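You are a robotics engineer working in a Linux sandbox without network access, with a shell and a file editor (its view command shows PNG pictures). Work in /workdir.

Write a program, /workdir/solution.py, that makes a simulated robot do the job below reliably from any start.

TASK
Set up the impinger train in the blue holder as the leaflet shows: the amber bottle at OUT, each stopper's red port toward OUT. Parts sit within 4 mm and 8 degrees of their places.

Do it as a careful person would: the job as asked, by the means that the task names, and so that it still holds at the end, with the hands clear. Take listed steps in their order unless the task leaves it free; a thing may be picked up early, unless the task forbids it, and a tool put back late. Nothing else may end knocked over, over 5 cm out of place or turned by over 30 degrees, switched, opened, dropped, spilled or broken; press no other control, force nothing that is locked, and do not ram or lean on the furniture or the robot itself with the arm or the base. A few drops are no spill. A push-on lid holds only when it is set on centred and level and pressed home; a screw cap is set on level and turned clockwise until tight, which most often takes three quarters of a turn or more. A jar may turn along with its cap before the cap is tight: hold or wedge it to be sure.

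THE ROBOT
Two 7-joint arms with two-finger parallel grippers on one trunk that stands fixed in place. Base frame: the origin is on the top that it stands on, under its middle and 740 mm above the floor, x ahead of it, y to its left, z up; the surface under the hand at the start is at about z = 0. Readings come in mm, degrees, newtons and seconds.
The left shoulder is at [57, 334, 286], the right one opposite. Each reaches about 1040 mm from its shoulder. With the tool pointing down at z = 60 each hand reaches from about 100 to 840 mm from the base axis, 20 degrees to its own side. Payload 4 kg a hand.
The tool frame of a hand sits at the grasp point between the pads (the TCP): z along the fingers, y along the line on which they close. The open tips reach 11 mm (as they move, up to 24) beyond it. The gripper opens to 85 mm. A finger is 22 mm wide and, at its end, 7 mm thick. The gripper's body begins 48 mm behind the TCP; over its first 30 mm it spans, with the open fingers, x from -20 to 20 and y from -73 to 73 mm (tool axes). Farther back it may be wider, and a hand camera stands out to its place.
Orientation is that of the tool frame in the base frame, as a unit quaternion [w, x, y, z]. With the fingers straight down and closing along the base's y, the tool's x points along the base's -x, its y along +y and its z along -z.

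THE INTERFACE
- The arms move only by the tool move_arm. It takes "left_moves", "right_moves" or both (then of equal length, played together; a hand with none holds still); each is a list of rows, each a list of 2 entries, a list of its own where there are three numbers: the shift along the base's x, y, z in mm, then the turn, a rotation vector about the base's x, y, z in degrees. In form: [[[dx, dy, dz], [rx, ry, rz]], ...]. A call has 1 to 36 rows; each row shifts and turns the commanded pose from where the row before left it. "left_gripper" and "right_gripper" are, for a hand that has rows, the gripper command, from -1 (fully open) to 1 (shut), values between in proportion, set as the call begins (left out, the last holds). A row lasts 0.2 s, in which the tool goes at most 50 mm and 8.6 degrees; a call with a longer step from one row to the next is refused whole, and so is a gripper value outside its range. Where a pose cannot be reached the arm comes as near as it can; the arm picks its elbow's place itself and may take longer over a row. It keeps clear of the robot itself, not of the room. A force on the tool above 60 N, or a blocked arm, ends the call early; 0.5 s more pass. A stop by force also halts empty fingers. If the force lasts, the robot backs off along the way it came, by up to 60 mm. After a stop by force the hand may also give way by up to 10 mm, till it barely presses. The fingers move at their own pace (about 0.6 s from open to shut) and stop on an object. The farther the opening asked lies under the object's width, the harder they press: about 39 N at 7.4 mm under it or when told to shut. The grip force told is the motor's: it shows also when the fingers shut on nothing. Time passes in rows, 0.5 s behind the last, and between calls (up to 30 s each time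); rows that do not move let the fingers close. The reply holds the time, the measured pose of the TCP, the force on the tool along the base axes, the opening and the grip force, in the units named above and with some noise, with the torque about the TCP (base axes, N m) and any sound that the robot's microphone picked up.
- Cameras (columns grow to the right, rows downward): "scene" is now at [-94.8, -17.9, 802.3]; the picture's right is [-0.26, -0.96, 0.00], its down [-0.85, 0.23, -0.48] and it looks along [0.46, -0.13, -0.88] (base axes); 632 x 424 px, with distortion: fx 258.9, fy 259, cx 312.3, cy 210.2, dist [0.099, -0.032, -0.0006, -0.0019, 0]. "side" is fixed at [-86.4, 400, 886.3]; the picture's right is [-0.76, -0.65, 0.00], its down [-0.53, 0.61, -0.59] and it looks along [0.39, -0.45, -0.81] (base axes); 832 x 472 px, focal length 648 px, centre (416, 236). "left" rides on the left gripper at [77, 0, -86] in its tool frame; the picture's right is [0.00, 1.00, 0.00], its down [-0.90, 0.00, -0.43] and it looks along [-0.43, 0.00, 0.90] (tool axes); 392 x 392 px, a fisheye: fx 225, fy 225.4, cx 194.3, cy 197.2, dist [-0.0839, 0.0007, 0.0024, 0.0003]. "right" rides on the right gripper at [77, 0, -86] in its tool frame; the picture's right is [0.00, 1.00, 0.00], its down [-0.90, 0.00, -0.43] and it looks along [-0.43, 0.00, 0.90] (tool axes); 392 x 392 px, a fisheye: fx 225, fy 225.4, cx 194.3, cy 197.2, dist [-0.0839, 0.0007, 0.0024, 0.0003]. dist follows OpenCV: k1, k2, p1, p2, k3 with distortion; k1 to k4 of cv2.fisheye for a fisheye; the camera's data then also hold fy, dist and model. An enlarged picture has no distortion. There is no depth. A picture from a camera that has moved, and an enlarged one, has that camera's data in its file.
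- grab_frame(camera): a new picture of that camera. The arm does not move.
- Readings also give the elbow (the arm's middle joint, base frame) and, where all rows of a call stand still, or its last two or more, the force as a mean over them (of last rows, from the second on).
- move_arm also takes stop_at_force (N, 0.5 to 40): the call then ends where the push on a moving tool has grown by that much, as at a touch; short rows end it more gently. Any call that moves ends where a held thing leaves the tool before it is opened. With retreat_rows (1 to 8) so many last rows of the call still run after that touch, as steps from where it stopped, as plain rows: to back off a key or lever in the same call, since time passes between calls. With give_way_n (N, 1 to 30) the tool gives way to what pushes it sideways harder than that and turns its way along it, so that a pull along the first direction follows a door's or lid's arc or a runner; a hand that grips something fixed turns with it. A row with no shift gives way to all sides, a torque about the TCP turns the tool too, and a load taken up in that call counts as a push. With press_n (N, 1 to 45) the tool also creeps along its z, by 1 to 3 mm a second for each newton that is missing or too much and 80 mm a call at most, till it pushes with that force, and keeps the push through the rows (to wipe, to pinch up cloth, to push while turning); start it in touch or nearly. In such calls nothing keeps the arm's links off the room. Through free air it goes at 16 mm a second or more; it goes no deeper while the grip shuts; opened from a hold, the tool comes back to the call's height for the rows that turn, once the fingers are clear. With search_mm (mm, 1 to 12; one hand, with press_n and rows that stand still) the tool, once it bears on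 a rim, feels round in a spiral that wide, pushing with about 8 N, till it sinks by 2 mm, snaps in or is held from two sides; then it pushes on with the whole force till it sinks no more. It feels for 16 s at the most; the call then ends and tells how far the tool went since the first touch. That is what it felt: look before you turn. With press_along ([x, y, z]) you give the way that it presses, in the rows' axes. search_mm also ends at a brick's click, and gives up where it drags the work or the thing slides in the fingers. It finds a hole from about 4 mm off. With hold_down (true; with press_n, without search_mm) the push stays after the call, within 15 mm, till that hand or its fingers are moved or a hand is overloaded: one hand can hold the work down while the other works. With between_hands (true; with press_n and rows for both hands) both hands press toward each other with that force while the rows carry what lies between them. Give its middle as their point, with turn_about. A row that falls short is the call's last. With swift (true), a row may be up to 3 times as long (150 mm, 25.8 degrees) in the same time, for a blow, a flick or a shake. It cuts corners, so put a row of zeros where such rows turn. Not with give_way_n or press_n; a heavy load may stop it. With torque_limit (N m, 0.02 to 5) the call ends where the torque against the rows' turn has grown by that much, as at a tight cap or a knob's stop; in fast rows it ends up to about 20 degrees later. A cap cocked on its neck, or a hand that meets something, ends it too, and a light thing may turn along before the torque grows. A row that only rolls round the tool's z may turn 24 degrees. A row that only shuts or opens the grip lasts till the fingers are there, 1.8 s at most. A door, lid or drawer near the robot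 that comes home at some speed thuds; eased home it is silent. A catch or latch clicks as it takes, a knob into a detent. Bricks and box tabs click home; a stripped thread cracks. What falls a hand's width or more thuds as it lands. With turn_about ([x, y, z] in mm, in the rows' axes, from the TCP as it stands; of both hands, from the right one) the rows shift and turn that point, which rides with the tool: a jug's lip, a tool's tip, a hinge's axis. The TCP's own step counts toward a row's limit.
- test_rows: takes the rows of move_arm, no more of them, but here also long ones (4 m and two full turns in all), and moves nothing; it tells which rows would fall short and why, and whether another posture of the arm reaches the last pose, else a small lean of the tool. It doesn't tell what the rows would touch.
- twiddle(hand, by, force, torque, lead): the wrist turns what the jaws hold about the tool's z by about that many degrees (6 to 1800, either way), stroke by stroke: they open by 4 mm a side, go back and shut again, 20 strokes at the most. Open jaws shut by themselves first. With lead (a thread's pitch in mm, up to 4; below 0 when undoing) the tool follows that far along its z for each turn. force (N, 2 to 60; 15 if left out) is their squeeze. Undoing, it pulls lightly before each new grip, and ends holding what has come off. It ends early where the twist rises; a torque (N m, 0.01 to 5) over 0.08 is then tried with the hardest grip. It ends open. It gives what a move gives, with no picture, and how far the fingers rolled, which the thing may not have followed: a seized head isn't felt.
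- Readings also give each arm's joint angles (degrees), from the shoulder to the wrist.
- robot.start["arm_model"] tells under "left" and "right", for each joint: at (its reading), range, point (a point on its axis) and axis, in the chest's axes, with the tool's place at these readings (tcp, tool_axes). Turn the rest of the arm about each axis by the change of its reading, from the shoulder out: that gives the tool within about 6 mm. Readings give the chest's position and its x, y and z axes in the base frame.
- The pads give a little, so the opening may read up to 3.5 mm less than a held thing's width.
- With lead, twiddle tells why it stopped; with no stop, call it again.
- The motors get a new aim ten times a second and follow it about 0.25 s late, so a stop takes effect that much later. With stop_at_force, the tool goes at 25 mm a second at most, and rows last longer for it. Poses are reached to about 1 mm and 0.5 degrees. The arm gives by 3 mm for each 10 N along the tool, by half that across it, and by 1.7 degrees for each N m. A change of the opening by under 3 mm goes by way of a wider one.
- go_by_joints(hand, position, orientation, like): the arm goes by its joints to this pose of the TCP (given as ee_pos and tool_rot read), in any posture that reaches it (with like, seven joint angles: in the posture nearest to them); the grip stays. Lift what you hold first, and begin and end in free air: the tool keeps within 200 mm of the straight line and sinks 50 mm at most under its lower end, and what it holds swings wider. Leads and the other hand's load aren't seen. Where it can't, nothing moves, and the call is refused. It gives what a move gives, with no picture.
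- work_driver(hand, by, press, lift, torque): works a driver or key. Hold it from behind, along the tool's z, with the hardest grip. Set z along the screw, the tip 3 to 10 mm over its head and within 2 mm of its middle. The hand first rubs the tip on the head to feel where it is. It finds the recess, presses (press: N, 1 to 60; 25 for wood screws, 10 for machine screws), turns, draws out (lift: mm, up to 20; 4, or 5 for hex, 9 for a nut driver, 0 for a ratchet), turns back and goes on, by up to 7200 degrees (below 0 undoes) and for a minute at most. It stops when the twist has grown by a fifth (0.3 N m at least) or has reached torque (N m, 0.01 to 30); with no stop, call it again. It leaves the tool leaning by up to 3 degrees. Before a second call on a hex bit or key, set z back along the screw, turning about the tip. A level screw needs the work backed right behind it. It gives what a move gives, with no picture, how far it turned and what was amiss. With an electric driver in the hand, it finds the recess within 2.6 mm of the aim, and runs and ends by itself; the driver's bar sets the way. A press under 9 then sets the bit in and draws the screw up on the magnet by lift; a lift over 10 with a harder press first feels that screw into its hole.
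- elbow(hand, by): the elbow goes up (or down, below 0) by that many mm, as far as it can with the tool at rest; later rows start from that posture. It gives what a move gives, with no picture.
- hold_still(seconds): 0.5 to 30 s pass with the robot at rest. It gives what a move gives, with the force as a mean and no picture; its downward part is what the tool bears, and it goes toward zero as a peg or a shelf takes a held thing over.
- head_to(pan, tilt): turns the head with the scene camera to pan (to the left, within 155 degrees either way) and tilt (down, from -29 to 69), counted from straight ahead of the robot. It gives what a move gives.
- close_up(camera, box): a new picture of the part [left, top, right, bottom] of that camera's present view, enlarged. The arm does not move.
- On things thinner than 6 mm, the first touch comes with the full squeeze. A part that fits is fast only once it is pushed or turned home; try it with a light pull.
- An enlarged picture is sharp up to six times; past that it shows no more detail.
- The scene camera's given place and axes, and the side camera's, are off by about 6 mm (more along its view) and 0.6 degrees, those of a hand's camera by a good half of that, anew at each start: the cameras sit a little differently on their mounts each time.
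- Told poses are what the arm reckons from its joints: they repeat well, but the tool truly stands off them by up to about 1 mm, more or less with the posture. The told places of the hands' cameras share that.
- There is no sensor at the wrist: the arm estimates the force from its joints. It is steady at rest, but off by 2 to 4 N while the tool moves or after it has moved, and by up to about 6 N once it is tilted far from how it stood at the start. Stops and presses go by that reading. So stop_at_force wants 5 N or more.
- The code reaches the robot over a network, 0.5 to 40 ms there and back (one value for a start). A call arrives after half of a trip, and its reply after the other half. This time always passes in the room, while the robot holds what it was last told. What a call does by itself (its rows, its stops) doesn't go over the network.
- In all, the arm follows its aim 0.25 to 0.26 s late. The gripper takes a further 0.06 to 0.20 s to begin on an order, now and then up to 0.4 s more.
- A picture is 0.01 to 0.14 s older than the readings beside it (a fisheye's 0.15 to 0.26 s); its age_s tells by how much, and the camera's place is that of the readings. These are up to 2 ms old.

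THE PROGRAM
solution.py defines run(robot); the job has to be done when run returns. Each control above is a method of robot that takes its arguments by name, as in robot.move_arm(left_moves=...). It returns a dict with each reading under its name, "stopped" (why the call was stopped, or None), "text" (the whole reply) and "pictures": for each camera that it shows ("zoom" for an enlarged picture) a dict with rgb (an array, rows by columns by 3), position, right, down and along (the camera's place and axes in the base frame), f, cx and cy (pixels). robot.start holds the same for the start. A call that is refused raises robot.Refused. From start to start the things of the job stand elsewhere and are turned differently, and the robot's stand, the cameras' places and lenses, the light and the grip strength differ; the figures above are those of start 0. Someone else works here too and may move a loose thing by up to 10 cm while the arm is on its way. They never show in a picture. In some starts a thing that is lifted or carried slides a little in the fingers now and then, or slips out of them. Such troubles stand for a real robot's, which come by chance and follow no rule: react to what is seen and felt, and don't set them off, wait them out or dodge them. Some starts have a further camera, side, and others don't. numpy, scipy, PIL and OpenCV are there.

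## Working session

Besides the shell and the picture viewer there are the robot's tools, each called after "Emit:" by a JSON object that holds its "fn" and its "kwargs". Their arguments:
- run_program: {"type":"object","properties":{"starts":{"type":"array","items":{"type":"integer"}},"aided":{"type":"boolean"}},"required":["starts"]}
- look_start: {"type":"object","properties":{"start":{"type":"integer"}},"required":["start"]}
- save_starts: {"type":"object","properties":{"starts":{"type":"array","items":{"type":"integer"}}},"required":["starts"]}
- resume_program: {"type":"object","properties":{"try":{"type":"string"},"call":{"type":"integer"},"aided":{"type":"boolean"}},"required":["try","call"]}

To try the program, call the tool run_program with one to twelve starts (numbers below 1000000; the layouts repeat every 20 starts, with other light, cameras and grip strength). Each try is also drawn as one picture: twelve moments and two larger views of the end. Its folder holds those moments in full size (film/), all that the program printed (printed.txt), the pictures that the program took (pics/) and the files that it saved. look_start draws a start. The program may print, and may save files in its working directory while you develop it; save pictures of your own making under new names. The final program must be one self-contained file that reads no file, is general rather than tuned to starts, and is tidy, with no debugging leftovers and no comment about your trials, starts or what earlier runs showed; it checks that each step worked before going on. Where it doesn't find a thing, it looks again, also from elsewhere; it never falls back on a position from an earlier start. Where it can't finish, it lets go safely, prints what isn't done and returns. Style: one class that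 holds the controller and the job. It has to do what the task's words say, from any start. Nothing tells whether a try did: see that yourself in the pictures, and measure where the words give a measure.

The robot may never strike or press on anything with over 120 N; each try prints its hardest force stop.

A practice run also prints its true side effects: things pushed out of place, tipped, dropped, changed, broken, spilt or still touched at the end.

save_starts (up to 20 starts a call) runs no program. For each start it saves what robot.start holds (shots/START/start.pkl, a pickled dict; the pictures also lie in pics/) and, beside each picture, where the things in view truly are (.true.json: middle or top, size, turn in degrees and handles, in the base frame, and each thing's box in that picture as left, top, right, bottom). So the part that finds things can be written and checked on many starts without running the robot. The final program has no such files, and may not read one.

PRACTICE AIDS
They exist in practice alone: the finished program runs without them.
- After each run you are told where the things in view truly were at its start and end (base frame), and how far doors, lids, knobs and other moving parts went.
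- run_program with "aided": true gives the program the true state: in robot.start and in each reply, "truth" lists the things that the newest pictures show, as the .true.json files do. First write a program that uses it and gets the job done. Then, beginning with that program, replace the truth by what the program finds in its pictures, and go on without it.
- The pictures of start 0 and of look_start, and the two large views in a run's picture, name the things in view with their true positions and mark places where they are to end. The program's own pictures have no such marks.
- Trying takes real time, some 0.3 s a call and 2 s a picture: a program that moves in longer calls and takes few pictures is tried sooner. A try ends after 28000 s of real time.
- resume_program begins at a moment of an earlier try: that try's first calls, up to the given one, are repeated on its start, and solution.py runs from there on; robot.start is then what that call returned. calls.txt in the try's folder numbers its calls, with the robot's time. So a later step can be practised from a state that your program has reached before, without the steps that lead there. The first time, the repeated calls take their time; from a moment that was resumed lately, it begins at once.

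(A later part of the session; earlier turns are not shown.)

```bash
cd /workdir; ls; wc -l src/*; cat src/e_job.py
```

```text
pics
runs
shots
solution.py
src
src_v1
src_v2
src_v3
start0
tmp
tools
  176 src/a_geometry.py
  233 src/b_vision.py
  115 src/c_find.py
  159 src/d_arm.py
   85 src/d_station.py
  822 src/e_job.py
 1590 total


# ---------------------------------------------------------------- the job

STILL = [[0, 0, 0], [0, 0, 0]]
OPENING, RELEASE = 14, 8  # how much wider than a part the fingers open to take it and to let it go
GAP = 5  # how far over its socket a part is measured for the last time
FLAT = 0.45  # the sine of the slope under which a view no longer tells how far away a thing stands
DETOUR = 400  # the cost of setting a part down to take it anew
TRIES, SURVEYS = 12, 9


def without(things, *left_out):
    return [thing for thing in things if all(thing is not other for other in left_out)]


def downward(*steps):
    return [[[0, 0, -float(step)], [0, 0, 0]] for step in steps]


def outside(beyond):
    """The distance to a box from how far a point lies beyond each pair of its faces."""
    return length(np.maximum(beyond, 0)) + np.minimum(beyond.max(-1), 0)


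class ImpingerJob:
    """Drives the robot through the leaflet's steps. A step that goes wrong raises RuntimeError and is tried again."""

    def __init__(self, robot):
        self.robot = robot
        self.troubles = RuntimeError, ValueError, LookupError, cv2.error, robot.Refused
        self.now = robot.start
        self.lenses = {}
        self.mounts = {hand: CAMERA for hand in HANDS}
        self.shunned = {hand: [] for hand in HANDS}
        self.hand = None
        self.order = None
        self.held = None
        self.dropped = None
        self.holder = None
        self.fixtures = []
        self.loose = []
        self.slots = []
        self.surveys = 0

    # ------------------------------------------------------------ the controller

    def call(self, control, **arguments):
        reply = getattr(self.robot, control)(**arguments)
        if "left_ee_pos" in reply:
            self.now = reply
        return reply

    def reading(self, name):
        return self.now[f"{self.hand}_{name}"]

    def tool(self):
        return rigid(Rotation.from_quat(np.roll(self.reading("tool_rot"), -1)).as_matrix(), self.reading("ee_pos"))

    def switch_to(self, hand):
        self.hand = hand
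        self.order = self.tool()

    def play(self, rows, width=None, **options):
        """Runs rows on the working hand and keeps track of its commanded pose; returns why they were stopped."""
        if width is not None:
            options[f"{self.hand}_gripper"] = float(np.clip(1 - 2 * width / 85, -1, 1))
        stopped = None
        while rows and not stopped:
            batch, rows = rows[:36], rows[36:]
            stopped = self.call("move_arm", **{f"{self.hand}_moves": batch}, **options)["stopped"]
            for step, twist in batch:
                self.order = placed(turn(twist) @ self.order, self.order[:3, 3] + step)
            astray = stopped or apart(self.order, self.tool()) > 1.8
            self.order = between(self.order, self.tool(), 1 if astray else 0.3)
        if self.held and self.reading("width") < self.held.width - 4:
            name, self.held, self.dropped = self.held.kind.name, None, self.tool()[:3, 3]
            raise RuntimeError(f"the {name} left the fingers")
        return stopped

    def rows_to(self, poses, pace):
        """Rows that go straight from the commanded pose to each of these in turn."""
        legs = zip([self.order, *poses], poses)
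        return [row for leg in legs if apart(*leg) > 0.05 for row in rows_along(leg, pace)] + [STILL]

    def rise(self, height, pace):
        self.play(self.rows_to([shift(z=height) @ self.order], pace))

    def creep(self, *poses):
        """Goes straight through the poses at a crawl; tells whether the hand met something on the way."""
        if self.play(self.rows_to(poses, 5), stop_at_force=9):
            return True
        self.confirm(poses[-1])
        return False

    def confirm(self, pose):
        """Gives up the step, and shuns this pose from now on, unless the hand has got there."""
        if apart(self.tool(), pose) > 6:
            self.shunned[self.hand].append(pose)
            raise RuntimeError("the arm fell short")

    def climb(self):
        """Goes up to where the arm can swing freely, edging toward the middle of its reach if it has to."""
        for edge in (0, 20, 40, 60, 80):
            height = 340 - self.order[2, 3]
            if height < 15:
                return
            inward = unit((self.aloft(self.order) - self.order)[:3, 3] * [1, 1, 0])
            self.play(self.rows_to([shift(*edge * inward + height * Z) @ self.order], 30))
        raise RuntimeError("the arm cannot get up")

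    def by_joints(self, pose):
        side = HANDS[self.hand]
        like = posture(self.hand, pose)[0] * [-side, 1, 1, 1, side, 1, -side]
        self.call("go_by_joints", hand=self.hand, position=pose[:3, 3].tolist(), like=like.tolist(),
                  orientation=np.roll(Rotation.from_matrix(pose[:3, :3]).as_quat(), 1).tolist())
        self.order = self.tool()

    def aloft(self, pose, radius=420, roll=0):
        """A pose high above the table on the way from the arm's base to this one."""
        way = bearing(pose[:3, 3] - shoulder(self.hand))
        return shift(*shoulder(self.hand)[:2]) @ turn(way * Z) @ shift(radius, 0, 400) @ turn(roll * Z) @ OUTWARD

    def untwist(self, goal):
        """Brings the arm back to its plain posture with the elbow up, ready to go on to a goal."""
        self.climb()
        roll = np.clip(posture(self.hand, goal)[0][6], -150, 150)
        for way in ((self.order, 420, roll), (self.order, 420, 0), (self.order, FOREARM, 0), (goal, 420, roll)):
            with suppress(self.robot.Refused):
                return self.by_joints(self.aloft(*way))

    def travel(self, pose, width=None):
        """Goes up, round and down to a pose, clear of all that is known."""
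        for again in (False, True):
            if again or abs(self.reading("joint angles")[2]) > 70:
                self.untwist(pose)
            arc = self.route(pose)
            rows = self.rows_to([arc[0]], 35)[:-1] + rows_along(arc, 42)
            rows += rows_along([arc[-1], pose], 24) if arc[-1][2, 3] > pose[2, 3] + 0.1 else []
            stopped = self.play(rows + [STILL], width)
            if stopped:
                raise RuntimeError(f"the arm was stopped: {stopped}")
            if apart(self.tool(), pose) < 6:
                break
        self.confirm(pose)

    def balls(self, hand):
        """A hand and what it holds as balls in the tool frame."""
        balls = tool_balls(round(self.now[f"{hand}_width"]))
        return np.vstack([balls, part_balls(self.held.kind, self.held.pose)]) if self.held else balls

    def route(self, pose):
        """An arc to above a pose, raised and drawn in until the hand and what it holds pass everything."""
        balls, gaps, ends = self.balls(self.hand), self.obstacles(fixed=False), np.array([self.order, pose])
        near = length((pose - self.order)[:2, 3]) < 110 and length(turn_of(pose @ inverse(self.order))) < 35
        wanted = min(20, gaps(ends, balls).min() - 1) if near else 20
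        options = []
        for inward in (0, 80, 160):
            arc = swing(self.hand, *ends, -HANDS[self.hand] * self.reading("joint angles")[6], inward)
            hanging = -(arc[:, 2, :3] @ balls[:, :3].T - balls[:, 3]).min()
            for height in np.arange(min(ends[:, 2, 3].min() if near else 135 + hanging, 470), 480, 15):
                arc[:, 2, 3] = np.linspace(*np.maximum(ends[:, 2, 3], height), len(arc))
                options.append((round(gaps(arc, balls).min()), arc.copy()))
                if options[-1][0] >= wanted:
                    return arc
        return max(options, key=lambda option: option[0])[1]

    def parking(self):
        side = HANDS[self.hand]
        return shift(300, 620 * side, 420) @ turn(-40 * side * Z) @ OUTWARD

    def use(self, hand):
        """Makes this the working hand; the other one waits out of the way."""
        if hand != self.hand:
            if apart(self.order, self.parking()) > 10:
                self.travel(self.parking())
            self.switch_to(hand)

    # ------------------------------------------------------------ cameras

    def look(self, point, radius, camera=None):
        """An enlarged picture of what lies within a radius of a point."""
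        camera = camera or self.hand
        lens = self.lenses[camera]
        pose = self.tool() @ self.mounts[camera] if camera in HANDS else camera_pose(lens)
        rim = apply(inverse(pose), point) + radius * np.array([X, Y, -X, -Y])
        angles = np.arctan2(length(rim[:, :2]), rim[:, 2])
        spans = angles * (1 + lens["dist"][0] * angles ** 2) if camera in HANDS else np.tan(np.minimum(angles, 1.3))
        pixels = lens["f"] * spans[:, None] * unit(rim[:, :2]) + [lens["cx"], lens["cy"]]
        size = np.array(lens["rgb"].shape[1::-1])
        half = np.clip(np.ptp(pixels, axis=0).max() / 2, 20, size.min() / 2)
        middle = np.clip(pixels.mean(0), half, size - half)
        shot = self.call("close_up", camera=camera, box=[*(middle - half).tolist(), *(middle + half).tolist()])
        shot = next(iter(shot["pictures"].values()))
        pose = camera_pose(shot) @ (inverse(CAMERA) @ self.mounts[camera] if camera in HANDS else np.eye(4))
        return picture(shot["rgb"], pose, shot["f"], (shot["cx"], shot["cy"]))

    def look_at(self, points, margin):
        """A picture of the hand's camera that takes in all these points."""
        eye = (self.tool() @ self.mounts[self.hand])[:3, 3]
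        rays = unit(np.array(points) - eye)
        a, b = rays[list(np.unravel_index((rays @ rays.T).argmin(), (len(rays),) * 2))]
        distance = length(points[0] - eye)
        return self.look(eye + distance * unit(a + b), distance * length(a - b) / 2 + margin)

    def frame(self, camera):
        self.lenses[camera] = self.call("grab_frame", camera=camera)["pictures"][camera]

    def calibrate(self):
        """Finds how the hand's camera sits on its mount from the finger pads that it sees."""
        self.frame(self.hand)
        for twist in (0, 60, -60):
            if twist:
                self.travel(self.parking() @ turn(twist * Z))
            views = []
            for width, points, radius in ((85, [(0, -45, -8), (0, 45, -8)], 28), (40, [(0, 0, 5)], 42)):
                self.play([STILL] * 4, width)
                for point in points:
                    pic = self.look(apply(self.tool(), point), radius)
                    views.append((picture(pic.rgb, CAMERA, pic.focal, pic.centre), pad_edges(self.reading("width"))))
            shifts = shifts_within((7, 7, 14), (0.5, 0.5, 1.5)) @ CAMERA[:3, :3].T
            pose = best_shift(views, np.eye(4), shifts, 2.0, blur=2.5)[1]
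            pose = align(views, pose, CAMERA, (3, 3, 4, 0.3, 0.3, 0.3), (6, 4, 3, 2, 2), 1.0)
            if min(agreement(pic, form, pose) for pic, form in views) > 0.4:
                self.mounts[self.hand] = inverse(pose) @ CAMERA
                return
        raise RuntimeError(f"the {self.hand} camera does not show its fingers")

    def screen(self, *shown):
        """Tells which points the hand, the holder or a part other than those shown hides from an eye."""
        tool, width = self.tool(), self.reading("width")
        others = [(part.kind, part.pose) for part in without(self.seated(), *shown)]
        others += [(part.kind, tool @ part.pose) for part in without([self.held], None, *shown)]
        into_holder = inverse(self.holder.pose @ HOLDER.middle)

        def hides(points, eye):
            covered = behind_fingers(tool, width, points, eye)
            covered |= outside(abs(apply(into_holder, points)) - HOLDER.half) < -1
            for what, pose in others:
                if len(points) and length((points - pose[:3, 3])[:, :2]).min() < 110:
                    covered |= hidden(what.form.opaque, apply(inverse(pose), points), apply(inverse(pose), eye))
            return covered
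        return hides

    def viewpoint(self, hand, point, tips, like=None):
        """The cheapest pose, with its cost, from which the hand sees a point from above, its tips at this height."""
        outward = bearing(point - shoulder(hand))
        like = outward if like is None else bearing(like[:3, 0] - like[:3, 2] * like[2, 0] / like[2, 2])
        poses, costs = [], []
        choices = grid(range(-180, 180, 20), (20, 60, 100, 140), (0, 45, 100), (0, 18))
        for way, back, rise, lean in choices.reshape(-1, 4):
            pose = turn(lean * apply(turn(outward * Z), Y)) @ turn((like + way) * Z) @ OUTWARD
            poses.append(placed(pose, (point - back * pose[:3, 0]) * [1, 1, 0] + (tips + 22 + rise) * Z))
            costs.append(abs(way) / 5 + abs(back - 20) / 5 + rise / 3 + lean)
        poses = np.array(poses)
        slack = posture(hand, poses)[1]
        costs = np.array(costs) + np.where(slack > 0, 2 * np.maximum(0, 10 - slack), np.inf)
        gaps, balls = self.obstacles(), self.balls(hand)
        screens = [s for s in self.solids(True) if length((s.start - point)[:2]) > 35]
        best = np.inf, None
        for i in np.argsort(costs):
            if costs[i] >= best[0]:
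                break
            camera = poses[i] @ CAMERA
            if angle_between(point - camera[:3, 3], camera[:3, 2]) < 42 and gaps(poses[i:i + 1], balls)[0] > 8:
                cost = costs[i] + 15 * hidden(screens, point + 12 * np.array([X, Y, -X, -Y]), camera[:3, 3]).sum()
                best = min(best, (cost, poses[i]), key=lambda option: option[0])
        return best

    def go_over(self, point, tips, width=85, like=None):
        """Takes the hand that is best placed over a point, if any is; like is a hand with its next pose."""
        options = []
        for hand in HANDS:
            liked = bool(like) and like[0] == hand
            cost, pose = self.viewpoint(hand, point, tips, like[1] if liked else None)
            cost += length((point - shoulder(hand))[:2]) / 10 + 12 * (hand != self.hand) - 60 * liked
            options.append((cost, hand, pose))
        _, hand, pose = min(options, key=lambda option: option[0])
        if pose is not None:
            self.use(hand)
            self.travel(pose, width)
        return pose is not None

    def portrait(self, part):
        """A picture of a part that is not in the hand."""
        corners = apply(part.pose, np.vstack([end for s in seen_as(part.kind, part.pose).solids for end in s.ends]))
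        middle = (corners.min(0) + corners.max(0)) / 2
        return self.look(middle, length(corners - middle).max() + 16)

    def sight(self, pic, part, reach, freedom, turns=((0, 0, 0),)):
        """Measures such a part; returns how well it shows.

        The turns are tried first. They and the freedom count about level axes, x along a part that lies.
< truncated lines 313-564 >
...[] if stances else held.kind.rests[1][:1]
        spots = np.array([self.holder.pose @ shift(x, y) for x in range(-320, 321, 40) for y in (-150, -115, 110)])
        spots = spots[(gaps(spots, np.array([[0, 0, 60, 50]])) > 0) & (spots[:, 0, 3] > 150)]
        poses = np.array([spot @ turn(way * Z) @ shift(*-apply(stance, held.point)[:2]) @ stance
                          for spot in spots for way in range(0, 360, 30) for stance in stances]).reshape(-1, 4, 4)
        costs = self.strain(self.hand, poses @ inverse(held.pose), round(held.width) + RELEASE, gaps, 40)
        costs += np.random.default_rng(slot.tries).uniform(0, 20, len(poses)) + 100 * (poses[:, 2, 2] < 0.9)
        options = [(costs[i] + self.plan(SimpleNamespace(kind=held.kind, pose=poses[i], misses=0), slot, True).cost, i)
                   for i in np.argsort(costs)[:12] if np.isfinite(costs[i])]
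        if not options:
            raise RuntimeError(f"there is no room to set the {held.kind.name} down")
        return poses[min(options)[1]]

    # ------------------------------------------------------------ taking and putting

    def grip(self, part, slot):
        """Closes the fingers on a part; returns how it is held."""
        what, way = part.kind, self.plan(part, slot)
        part.misses += 1
        if not way.hand:
            raise RuntimeError(f"the fingers cannot get at the {what.name}")
        self.use(way.hand)
        self.travel(part.pose @ way.grasp @ shift(z=-40), way.width + OPENING)
        before, lying = part.pose, part.pose[2, 2] < 0.9
        spins = [0, -15, 15, 30][:4 if what is BARB else 1]
        turns = grid(spins, [0], [0, -5, 5]) if lying else grid([0], [0], spins)
        freedom = np.array([3, 3, 0, 4 * (lying and what is BARB), 0, 6 * (lying or what.period > 15)])
        if self.sight(self.portrait(part), part, 7, freedom, turns.reshape(-1, 3)) < 0.42:
            part.score = min(part.score, 0.5) - 0.1
            raise RuntimeError(f"the {what.name} is not where it was")
        if what is BARB:
            way.grasp = turn(-turn_of(inverse(before) @ part.pose)[2] * Z) @ way.grasp
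        if self.creep(part.pose @ way.grasp @ shift(z=-38), part.pose @ way.grasp):
            raise RuntimeError(f"the fingers met something on their way to the {what.name}")
        if self.sight(self.portrait(part), part, 2.4, freedom / 2) < 0.3:
            raise RuntimeError(f"the {what.name} is not between the fingers")
        if apart(self.order, part.pose @ way.grasp) > 0.9:
            self.creep(part.pose @ way.grasp)
        self.play([STILL] * 4, max(0, way.width - 9))
        if abs(self.reading("width") - way.width) > 3.5:
            raise RuntimeError(f"the fingers did not get the {what.name}")
        pose = inverse(self.tool()) @ part.pose
        pose = shift(y=-apply(pose, way.point)[1]) @ pose
        return SimpleNamespace(kind=what, pose=pose, taken=pose, point=way.point, width=self.reading("width"),
                               origin=part.pose)

    def pick_up(self, part, slot):
        self.held = self.grip(part, slot)
        self.loose = without(self.loose, part)
        self.rise(135 if part.kind is TUBE else 40, 12)

    def check_grip(self, pic):
        """Measures how the held part sits in the fingers, and gives up the step if it has slid.

        One picture tells little along the line of sight, so a shift along that line does not count as a slide.
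        """
        held, tool, screen = self.held, self.tool(), self.screen(self.held)
        what, closing = held.kind, held.taken[1, :3]
        across = unit(np.cross(closing, Z))
        frame = rigid(np.stack([across, closing, np.cross(across, closing)], 1), held.point)
        taken = tool @ held.taken @ frame
        ray = unit(apply(inverse(taken), pic.eye))
        rolling = X * (what is BEND and held.width < 20) + Z * (what is STOPPER)
        turns = np.array([0.5, 1.5, 1.5 * (what.period > 15)])

        def fit(moves, reach, freedom):
            guesses = [taken @ move @ inverse(frame) for move in moves]
            pose, score = locate(pic, what.form, guesses, frame, reach, freedom, screen)
            return inverse(tool) @ pose, score

        def fit_near(move):
            if abs(ray[2]) < FLAT:
                return fit([move], (0, 1.2, 1.8), [0.2, 0.7, 1, *turns - Y + rolling])
            return fit([move], (1.8, 1.2, 0), [1, 0.7, 0.2, *turns + rolling])

        held.pose, score = fit_near(np.eye(4))
        if score < 0.62:
            rolls = range(-24, 25, 8) if rolling.any() else [0]
            moves = [shift(z=-drop) @ turn(tilt * Y) @ turn(roll * rolling) for roll in rolls
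                     for drop in range(0, 25 if what.width == 36 else 9, 8) for tilt in range(-24, 25, 6)]
            move = inverse(held.taken @ frame) @ fit(moves, (7, 0, 4.2), [3, 0.7, 4.5, *turns + 3 * Y + 5 * rolling])[0]
            moved, turned = (move @ frame)[:3, 3], turn_of(move @ frame)
            moved, turned = moved * (length(np.cross(moved, ray)) > 3), turned * (abs(turned) > (4, 7, 4))
            slid, better = fit_near(placed(turn(turned), moved))
            if better > max(score + 0.1, 0.35):
                held.pose = held.taken = slid
                raise RuntimeError(f"the {what.name} slid in the fingers")

    def aim(self, slot, reach, least):
        """Measures the sockets and the held part in one picture; tells whether the sockets showed well enough."""
        tool = self.tool()
        points = [apply(self.target(slot), slot.depth * Z), (tool @ self.held.pose)[:3, 3], tool[:3, 3]]
        points += [apply(below.part.pose, socket) for below, socket in slot.sockets]
        pic = self.look_at(points, 44 if slot.kind.width > 30 else 31)
        self.check_grip(pic)
        shown = True
        for below, socket in slot.sockets:
            part = below.part
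            ray = unit(apply(inverse(part.pose), pic.eye) - socket)
            frame, steep = shift(*socket) @ turn(bearing(ray) * Z), ray[2] > FLAT
            freedom = [3 if steep else 0.2, 3, 0, 0, 0, 0.3 if part is self.holder else 4 * (part.kind.period == 360)]
            pose, score = locate(pic, part.kind.form, [part.pose], frame, (reach * steep, reach, 0), freedom,
                                 self.screen(part))
            shown &= score > least
            part.pose = pose if score > least else part.pose
        return shown

    def stand_off(self, hover, slot):
        """A pose beside and above this one from which the camera sees the sockets past the held part."""
        aside = unit(hover[:3, 0] * [1, 1, 0]) * (32 + slot.kind.width)
        gaps, balls = self.obstacles(), self.balls(self.hand)
        for share in (1, 0.6, 0):
            for rise in range(20, 100, 10):
                pose = shift(*(rise * Z - share * aside)) @ hover
                across = np.linspace(shift(z=-12) @ pose, shift(z=rise - 12) @ hover, 6)
                if posture(self.hand, pose)[1] > 0 and gaps(across, balls).min() > 4:
                    return pose
        return shift(z=40) @ hover

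    def insert(self, slot, spin):
        """Puts the held part into its sockets and pushes it home."""
        def tool_at(height):
            return shift(z=height) @ self.target(slot) @ spin @ inverse(self.held.pose)

        self.travel(self.stand_off(tool_at(slot.depth + GAP), slot))
        if not self.aim(slot, 5, 0.38):
            raise RuntimeError(f"the socket for the {slot.kind.name} does not show")
        hover = tool_at(slot.depth + GAP)
        self.creep(placed(hover, np.append(hover[:2, 3], self.order[2, 3])), hover)
        self.aim(slot, 1.8, 0.55)
        strides = int(np.ceil((slot.depth - 12) / 5))
        rows = downward(*[1.5] * 9, *np.diff(np.linspace(12, slot.depth, strides + 1)), *[1.5] * 12)
        felt = self.play(self.rows_to([tool_at(slot.depth + GAP)], 5) + rows, stop_at_force=12)
        felt = felt or self.reading("ft_force")[2] > 6
        robust = slot.kind.width > 30 or slot.jams > 0
        if felt and robust and (self.tool() - tool_at(0))[2, 3] > 4:
            self.play([STILL] * 3, press_n=15, search_mm=3 + min(slot.jams, 2), press_along=[0, 0, -1])
        if not felt or not -6.5 < (self.tool() - tool_at(0))[2, 3] < 4:
            slot.jams += 1
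            raise RuntimeError(f"the {slot.kind.name} does not go in")

    def release(self, held):
        """Opens the fingers and backs off; returns the part as it was left."""
        part = SimpleNamespace(kind=held.kind, pose=self.tool() @ held.pose, score=0.6, misses=0)
        self.held = None
        self.play([STILL] * 3, held.width + RELEASE)
        self.play(self.rows_to([self.order @ shift(z=-40)], 10))
        return part

    def set_down(self, pose):
        """Lowers the held part by feel to a resting pose and lets it go."""
        clear = 110 if self.held.kind is TUBE and pose[2, 2] > 0.9 else 30
        self.travel(shift(z=clear) @ pose @ inverse(self.held.pose))
        self.check_grip(self.look(apply(self.tool() @ self.held.pose, self.held.kind.mark), 60))
        if not self.creep(*[shift(z=height) @ pose @ inverse(self.held.pose) for height in (clear - 2, 4)]):
            self.play(downward(*[1] * 12), stop_at_force=6)
        self.loose.append(self.release(self.held))
        self.loose[-1].pose = pose

    def shows_seated(self, slot):
        """Whether a slot's part shows in its place, from where the hand is or else from above."""
        part, place = slot.part, self.target(slot)[:3, 3]
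        upright = placed(turn(bearing(part.pose[:3, 0]) * Z), place)
        lean = 5 * (slot.depth == PLUG and slot.kind is not STOPPER)
        turns = np.unique(lean * grid([-1, 0, 1], [-1, 0, 1], [0]).reshape(-1, 3), axis=0)
        for least in (0.45, 0.33):
            part.pose = upright
            pic = self.portrait(part)
            score = self.sight(pic, part, 3.6, [1.5, 1.5, 0, lean / 4, lean / 4, 4 * (part.kind.period > 15)], turns)
            if score > least and (part.kind is FITTED or colour_match(pic, part.kind, part.pose) > 0.15):
                return True
            if least > 0.4:
                self.go_over(apply(upright, part.kind.mark), 215)
        return False

    def straighten(self, slot):
        """Turns a seated stopper until its red port points toward OUT."""
        for _ in range(3):
            part = slot.part
            if abs(self.skew(part)) < (4.5 if part.kind is STOPPER else 6):
                return
            held = self.grip(part, slot)
            self.creep(part.pose @ turn(self.skew(part) * Z) @ inverse(part.pose) @ self.order)
            slot.part = self.release(held)
            self.shows_seated(slot)

    def fill(self, slot):
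        """One try at a slot."""
        if not self.held:
            self.pick_up(self.seek(slot), slot)
        cost, spin = self.way_in(self.hand, slot, inverse(self.held.pose), self.held.width, self.obstacles())
        if np.isinf(cost) or (slot.jams == 3 and slot.kind is not TUBE):
            self.set_down(self.free_spot(slot))
            slot.jams += slot.jams == 3
            return
        self.insert(slot, spin)
        slot.part, slot.done = self.release(self.held), True
        self.inspect(slot)
        if slot.kind is TUBE:
            slot.part, slot.sockets[0][0].part.kind = None, FITTED

    def inspect(self, slot):
        """Opens a slot again if its part does not show there, and sets a stopper straight that is turned."""
        if not self.shows_seated(slot):
            slot.done, self.dropped = False, self.target(slot)[:3, 3]
            raise RuntimeError(f"the {slot.part.kind.name} does not show in its place")
        if slot.kind is STOPPER:
            self.straighten(slot)

    def move_aside(self, part, slot):
        """Moves a part to a free spot if the train would come to stand in the fingers' way."""
        if self.plan(part, slot, True).cost > self.plan(part, slot).cost + 60:
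            part = self.revisit(part, slot)
            if part:
                self.pick_up(part, slot)
                self.set_down(self.free_spot(slot))

    def attempt(self, step, *arguments):
        """Runs a step and tells whether it ran through; after a mishap the hand backs off upward."""
        try:
            step(*arguments)
            return True
        except self.troubles as trouble:
            print(trouble)
        try:
            if not self.held:
                self.play([STILL] * 3, min(85, self.reading("width") + RELEASE))
            self.rise(np.clip(270 - self.order[2, 3], 0, 130), 15)
        except self.troubles as trouble:
            print(trouble)
        return False

    def make_room(self):
        """Takes the small parts away that stand too close to the holder."""
        for slot in {slot.kind.name: slot for slot in self.slots if slot.depth == PLUG}.values():
            for _ in range(3):
                for part in self.loose:
                    beside = (abs(apply(inverse(self.holder.pose), mark_of(part))[:2]) < (190, 100)).all()
                    if beside and part.kind is slot.kind and part.score > 0.42 and not self.held:
                        self.attempt(self.move_aside, part, slot)
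                self.put_away()

    def build(self):
        """Fills the open slots in order and then looks the train over; tells whether there is more to do."""
        for slot in self.slots:
            while not slot.done:
                if slot.tries == TRIES:
                    return False
                slot.tries += 1
                self.attempt(self.fill, slot)
        for slot in self.slots:
            if slot.depth == PLUG:
                self.attempt(self.go_over, mark_of(slot.part), 205)
                self.attempt(self.inspect, slot)
        return not all(slot.done for slot in self.slots)

    def put_away(self):
        """Puts a part that is still held back where it was, or else on a free spot."""
        for back in (True, False, True, False):
            if self.held:
                slot = next(slot for slot in self.slots if slot.kind is self.held.kind)
                self.attempt(lambda: self.set_down(self.held.origin if back else self.free_spot(slot)))

    def run(self):
        if all(self.attempt(step) for step in (self.prepare, self.find_station, self.survey)):
            self.make_room()
            while not self.held and self.build():
                print("going over the train again")
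        self.put_away()
        self.attempt(self.travel, self.parking())
        undone = [slot.kind.name for slot in self.slots if not slot.done] if self.slots else ["everything"]
        undone += ["turning a stopper's red port toward OUT" for part in self.seated()
                   if part.kind.colour == "red" and abs(self.skew(part)) > 7]
        print("not done: " + ", ".join(undone) if undone else "the train is set up")


def run(robot):
    ImpingerJob(robot).run()
```

```bash
cd /workdir; cat tools/lg.sh; tools/lg.sh 011_start12 2 2 | cut -c1-220 | head -150
```

```text
#!/bin/bash
# usage: lg.sh run from to   (compact log between step numbers)
awk -v a="$2" -v b="$3" '/^== /{on=($2>=a && $2<=b)} on' /workdir/runs/$1/log.txt | sed -E 's/stopped in row ([0-9]+) \([a-z]+ hand\): the force on the tool changed.*/STOP \1/; s/\[ +/[/g; s/ +/ /g; s/ \]/]/g; s/.(left|right)_gripper.: /g/; s/.stop_at_force.: /saf/; s/, .press_along.: \[0, 0, -1\]//; s/ move / /; s/-0\. /0 /g; s/-0\.\]/0]/g; s/\. / /g; s/\.\]/]/g'
== 2 fill clear bottle try 1 real 579 cpu 66
95 t246 r 27 [-14.4 -743.9 287.7] -> [299.9 -619.4 419.8] F [0.2 0.2 -1.6] w 43.9 0.1 
96 t251 l 22 [-300.6 -436.4 -162.5] {g-0.41} -> [-0.8 183.3 256.8] F [0.8 1.5 1.5] w 60.5 0.1 
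 note #97 glass(180,103):69 clear(115,262):65 hose_L(188,77):36
 take clear bottle [115.4 262.4 0] left cost 144 lean 30/30 w 36
98 t256 l 18 [136 58.7 -134.6] {g-0.18} -> [135 242.5 122.3] F [1.8 0.5 0.8] w 50.4 0.0 
 fit #99 grip clear bottle s 0.41 d [-0.8 -0.7 0] r [0 0 0] c [116.5 262.4 50] err [1.5 -0.6 0] yaw 0.0/86.0 tilt 0.0/0
 !! the clear bottle is not where it was
100 t258 l 3 [0 0 0] {g-0.37} -> [135 242.5 122.3] F [2.2 0.6 1.4] w 58.4 0.0 
101 t261 l 12 [0 0 130] -> [135.6 242.1 252.7] F [2.2 -0.2 0.9] w 58.4 0.0 
== 2 fill clear bottle try 2 real 619 cpu 68
102 t264 l 6 [0 0 87.6] -> [135.1 242.3 339.9] F [1.1 -0.2 0.8] w 58.4 0.1 
103 t270 l go_b 0 -> [333.7 11.4 400.1] F [0.3 1 1.6] w 58.4 0.0 
104 t273 l 9 [-12.6 193.7 -143.1] {g-0.41} -> [320.5 205.2 257.1] F [0.3 2.1 0.7] w 60.5 0.0 
 note #105 inlet(409,115):82 stopp(447,229):70 stopp(416,325):66
106 t305 l 16 [-64.2 399.1 0] {g-0.41} -> [256.6 604.1 256.8] F [0.5 -0.4 1.7] w 60.5 0.0 
 note #107 clear(272,612):48 clear_L(271,483):43 amber(342,682):38
 take clear bottle [271.6 612.2 0] left cost 30 lean 0/0 w 36
108 t336 l 29 [14.9 8 -129.8] {g-0.18} -> [270.7 612 127.2] F [1.3 0.8 3.1] w 50.4 0.0 
 fit #109 grip clear bottle s 0.14 d [7.1 2.9 0] r [0 0 0] c [266.9 618.2 50] err [151.9 355.2 0] yaw -0.0/86.0 tilt 0.0/0
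 !! the clear bottle is not where it was
110 t338 l 3 [0 0 0] {g-0.37} -> [270.6 612 127] F [0.9 0.5 1.9] w 58.4 0.0 
111 t341 l 12 [0 0 130] -> [270.8 611.8 256.9] F [1.3 0.8 0.9] w 58.4 0.1 
== 2 fill clear bottle try 3 real 745 cpu 123
112 t344 l 6 [0 0 82.9] -> [270.6 611.6 340.2] F [1.9 0.7 0.1] w 58.4 0.0 
113 t355 l go_b 0 -> [311.9 666.8 400.3] F [0.9 0.3 1.3] w 58.4 0.0 
114 t361 l 29 [-19.1 -896.4 -143.3] {g-0.41} -> [292.3 -230.5 256.2] F [1.2 0.4 1.2] w 60.5 0.1 
 note #115 stopp(241,-266):71 stopp(362,-312):66 glass(360,-217):60 clear_L(246,-154):38 clear_L(335,-121):35 clear_L(428,-191):33 clear_L(243,-191):32 clear_L(428,-82):32 clear_L(422,-155):32 clear(330,-296):31
 take clear bottle [243 -191 18] left cost 894 lean 0/90 w 36
116 t395 l 31 [25.4 38.8 -181.6] {g-0.18} -> [317.5 -190.6 75] F [1 -0.2 0.8] w 50.4 0.1 
 fit #117 grip clear bottle s 0.26 d [2.5 1 0] r [0 0 0.1] c [295.6 -190.1 18] err [-19.4 -311.1 -38] yaw 1.6/148.0 tilt 90.0/0
 !! the clear bottle is not where it was
118 t396 l 3 [0 0 0] {g-0.37} -> [317.6 -190.6 75.1] F [0.8 0.2 1.1] w 58.4 0.1 
119 t399 l 12 [0 0 130] -> [317.4 -191.2 204.7] F [1.9 -0.2 1.1] w 58.4 0.0 
== 2 fill clear bottle try 4 real 822 cpu 152
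120 t405 l 21 [-13.7 664.1 39.2] {g-0.41} -> [303.7 473.3 243.9] F [1.8 0.4 2.9] w 59.6 0.0 
 note #121 dip(365,460):79 dip(405,460):74 dip(325,459):62 dip(285,459):62 clear_L(333,480):40 clear_L(357,480):39
 take clear bottle [356.9 480 18] None cost inf None
 !! the fingers cannot get at the clear bottle
122 t433 l 3 [0 0 0] {g-0.59} -> [304.1 473.1 243.8] F [1.8 0.9 0.6] w 67.6 0.1 
123 t434 l 5 [0 0 26] -> [304.2 473.2 269.9] F [1 0.9 2.2] w 67.6 0.0 
== 2 fill clear bottle try 5 real 876 cpu 179
124 t436 l 4 [61.3 -1.5 -25.8] {g-0.41} -> [365.3 471.5 243.3] F [1.8 -0.7 1.2] w 59.6 0.0 
 note #125 dip(406,459):71 dip(366,459):65 dip(326,459):57 clear_L(358,483):37 clear_L(427,483):37
 take clear bottle [426.7 482.6 18] None cost inf None
 !! the fingers cannot get at the clear bottle
126 t464 l 3 [0 0 0] {g-0.59} -> [365.3 471.5 243.2] F [1.2 0.1 0.4] w 67.6 0.1 
127 t465 l 5 [0 0 26.3] -> [365.3 471.4 270.5] F [0.5 1.5 -0.3] w 67.6 0.0 
== 2 fill clear bottle try 6 real 931 cpu 206
128 t468 l 11 [-65.3 148.5 149.9] -> [300.2 620.6 419.6] F [1.3 -0.2 0.6] w 67.6 0.0 
129 t472 r 16 [-23.8 465 -175.5] {g-0.41} -> [275.5 -154.7 244.4] F [-0.6 -1.1 -3] w 60.0 0.1 
 note #130 stopp(241,-265):70 glass(361,-215):64 clear_L(356,-187):37 clear_L(270,-79):37 clear_L(268,-83):36 clear_L(255,-116):33 clear_L(255,-152):33 clear_L(233,-79):33 clear(267,-241):32 clear_L(418,-79):31 clear_L(3
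 take clear bottle [254.9 -151.7 18] right cost 894 lean 0/90 w 36
131 t504 r 7 [53.9 3.2 -169.1] {g-0.18} -> [329.7 -151.4 75.1] F [0.2 -1.7 -1.9] w 49.9 0.1 
 fit #132 grip clear bottle s 0.25 d [1.6 -0.6 0] r [0 0 -0.3] c [306.5 -151.9 18] err [-8.5 -272.9 -38] yaw -178.6/148.0 tilt 90.0/0
 !! the clear bottle is not where it was
133 t506 r 3 [0 0 0] {g-0.36} -> [329.8 -151.5 75.1] F [0.6 -1.9 -2.3] w 58.0 0.1 
134 t509 r 12 [0 0 130] -> [329.8 -151.6 205.5] F [1.2 -1.1 -4] w 58.0 0.1 
== 2 fill clear bottle try 7 real 1000 cpu 238
135 t515 r 26 [9.9 72.3 39] {g-0.41} -> [340.2 -79.5 244.3] F [0.1 -0.5 -2.7] w 60.0 0.1 
 note #136 glass(360,-215):61 glass(444,-221):51 clear_L(247,-150):41 clear_L(248,-115):40 clear_L(413,-178):37 clear_L(430,-187):36 clear_L(429,-115):36 clear_L(425,-150):35 clear_L(259,-79):35 clear_L(431,-79):34 clear
 take clear bottle [259.5 -78.7 18] right cost 247 lean 47/45 w 36
137 t549 r 16 [34 10.6 -187.2] {g-0.18} -> [373.4 -68.7 57.6] F [1 -0.9 -1.2] w 49.9 0.0 
 fit #138 grip clear bottle s 0.30 d [0.2 1.6 0] r [0 0 0.3] c [309.7 -77.3 18] err [-5.3 -198.3 -38] yaw -180.0/148.0 tilt 90.0/0
 !! the clear bottle is not where it was
139 t551 r 3 [0 0 0] {g-0.36} -> [373.4 -68.7 57.7] F [0.6 -0.8 -1.3] w 58.0 0.1 
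140 t554 r 12 [0 0 130] -> [373.3 -68.7 187.2] F [-0.4 -0.5 -2.5] w 58.0 0.0 
== 2 fill clear bottle try 8 real 1067 cpu 270
141 t556 r 9 [-55.2 -46.3 56.9] {g-0.41} -> [318.8 -115 244.2] F [0.5 0.3 -2.3] w 60.5 0.1 
 note #142 glass(360,-215):62 clear_L(347,-151):43 clear_L(347,-115):41 clear_L(249,-187):36 clear_L(412,-183):36 clear_L(265,-184):36 clear_L(432,-187):35 clear_L(306,-97):33 clear_L(323,-151):33 clear_L(430,-79):33 cle
 take clear bottle [347 -115.4 18] None cost inf None
 !! the fingers cannot get at the clear bottle
143 t588 r 3 [0 0 0] {g-0.61} -> [318.8 -114.9 244.2] F [0.9 0.9 -1.8] w 68.3 0.2 
144 t589 r 5 [0 0 25.8] -> [318.3 -115 270.7] F [0.7 1 -2.4] w 68.3 0.0 
== 2 fill clear bottle try 9 real 1124 cpu 300
145 t592 r 5 [0 0 69.8] -> [318.2 -114.9 339.9] F [-0.2 0.3 -1.9] w 68.3 0.0 
146 t596 r go_b 0 -> [383.1 -60.9 400.1] F [-0.9 -0.5 -3] w 68.3 0.1 
147 t598 r 8 [-117.8 -92.7 -155.9] {g-0.41} -> [265.1 -154.2 244] F [0.6 -1.3 -2.3] w 60.5 0.0 
 note #148 glass(361,-215):66 stopp(241,-264):66 clear_L(347,-115):39 clear_L(249,-150):39 clear_L(350,-187):37 clear_L(247,-79):36 clear_L(393,-150):33 clear_L(266,-182):33 clear_L(385,-115):31
 take clear bottle [266.3 -181.5 18] right cost 197 lean 40/53 w 36
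149 t632 r 14 [-10.7 81.1 -182] {g-0.18} -> [254 -73 62.3] F [0.6 -1.4 -1.1] w 50.4 0.1 
 fit #150 grip clear bottle s 0.17 d [-7.6 -0.6 0] r [0 0 0.3] c [266.8 -139.1 18] err [-48.2 -260.1 -38] yaw 89.8/148.0 tilt 90.0/0
 !! the clear bottle is not where it was
151 t633 r 3 [0 0 0] {g-0.37} -> [254.1 -73 62.3] F [1 -1.4 -1] w 58.4 0.1 
152 t636 r 12 [0 0 130] -> [254.5 -72.8 191.6] F [-0.7 -0.2 -2.2] w 58.4 0.0 
== 2 fill clear bottle try 10 real 1194 cpu 333
153 t639 r 9 [157.8 -80.5 52.2] {g-0.41} -> [412 -153.8 244.2] F [-0.6 -0.9 -2.4] w 60.5 0.1 
 note #154 glass(362,-215):61 glass(446,-221):48 clear_L(437,-115):39 clear_L(350,-150):38 clear_L(439,-188):36 clear_L(441,-79):33 clear_L(279,-188):32 clear_L(392,-115):31 clear_L(295,-150):31
 take clear bottle [349.6 -150.1 18] right cost 891 lean 0/90 w 36
155 t673 r 19 [12.4 3.5 -169] {g-0.18} -> [424.9 -150.1 74.8] F [-0.5 -2.1 -1.9] w 50.4 0.0 
 fit #156 grip clear bottle s 0.33 d [-5.2 -1.6 0] r [0 0 -0.1] c [394.4 -151.6 18] err [79.4 -272.6 -38] yaw 179.9/148.0 tilt 90.0/0
 !! the clear bottle is not where it was
157 t675 r 3 [0 0 0] {g-0.37} -> [424.9 -150.1 75] F [-0.3 -2.1 -2] w 58.4 0.1 
158 t678 r 12 [0 0 130] -> [424.5 -150.7 204.5] F [1 0.3 -3.9] w 58.4 0.0 
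== 2 fill clear bottle try 11 real 1267 cpu 363
159 t682 r 17 [-124.7 -469.8 215.1] -> [300 -619.7 420.1] F [0 -1.8 -2.6] w 58.4 0.0 
160 t688 l 24 [106.9 -735.3 -175.4] {g-0.41} -> [406.5 -114.7 244.4] F [1.8 -0.4 2.3] w 59.6 0.0 
 note #161 glass(361,-216):63 glass(445,-222):47 clear_L(433,-189):38 clear_L(433,-81):38 clear_L(270,-81):36 clear_L(433,-152):35 clear_L(270,-189):34 clear_L(341,-117):33
 take clear bottle [340.8 -117.2 18] left cost 243 lean 40/53 w 36
162 t721 l 14 [42.5 9.7 -182.2] {g-0.18} -> [450 -104.8 62.1] F [0.8 0.1 1.3] w 49.7 0.0 
 fit #163 grip clear bottle s 0.43 d [-3.6 0 0] r [0 0 -0.2] c [387.2 -117.1 18] err [72.2 -238.1 -38] yaw 179.8/148.0 tilt 90.0/0
164 t724 l 14 [-27.7 -8.6 -30.9] {saf9} -> [422.2 -113.7 31.5] F [1.9 -0.2 1] w 49.7 0.1 
 fit #165 grip clear bottle s 0.28 d [2.2 -0.4 0] r [0 0 0] c [389.4 -117.5 18] err [74.4 -238.5 -38] yaw 179.9/148.0 tilt 90.0/0
 !! the clear bottle is not between the fingers
166 t726 l 3 [0 0 0] {g-0.36} -> [422.4 -113.7 31.5] F [1.5 -0.7 1.7] w 57.5 0.0 
167 t729 l 12 [0 0 130] -> [421.7 -113.8 161.8] F [1.3 -0.9 0.7] w 57.5 0.1 
== 2 fill clear bottle try 12 real 1351 cpu 394
168 t732 l 9 [-135.4 -127 95.5] {g-0.41} -> [286.3 -241.1 256.9] F [2.5 1.5 2.5] w 60.5 0.1 
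 note #169 stopp(241,-266):70 stopp(362,-312):69 glass(360,-217):61 clear_L(246,-154):38 clear_L(345,-155):37 clear_L(427,-191):33 clear(329,-298):32 clear_L(428,-82):31 clear_L(241,-191):31 clear_L(281,-154):30
 take clear bottle [240.8 -191 18] right cost 884 lean 25/70 w 36
170 t766 l 28 [13.5 860.8 163] -> [299 619.8 420.2] F [1.4 -0.9 2.2] w 60.5 0.0 
171 t770 r 21 [35.3 414.6 -350.1] {g-0.18} -> [336 -206.1 69.5] F [-1.3 -0.5 0.6] w 50.4 0.1 
 fit #172 grip clear bottle s 0.22 d [6.8 -0.4 0] r [0 0 0.2] c [297.7 -191.5 18] err [-17.3 -312.5 -38] yaw -1.3/148.0 tilt 90.0/0
 !! the clear bottle is not where it was
173 t772 r 3 [0 0 0] {g-0.37} -> [336 -206 69.6] F [-0.8 -0.6 0.4] w 58.4 0.1 
174 t775 r 12 [0 0 130] -> [335.8 -205.4 199.3] F [-0.5 -0.9 -3.4] w 58.4 0.0 
175 t779 r 15 [-35.7 -414.5 220.4] -> [299.6 -620 420] F [0.9 0.1 -2.4] w 58.4 0.1 
 !! not done: clear bottle, amber bottle, stopper, stopper, stopper, stopper, dip tube, dip tube, dip tube, dip tube, glass bend, glass bend, glass bend, inlet filter, hose barb
END real 1428 cpu 423
```

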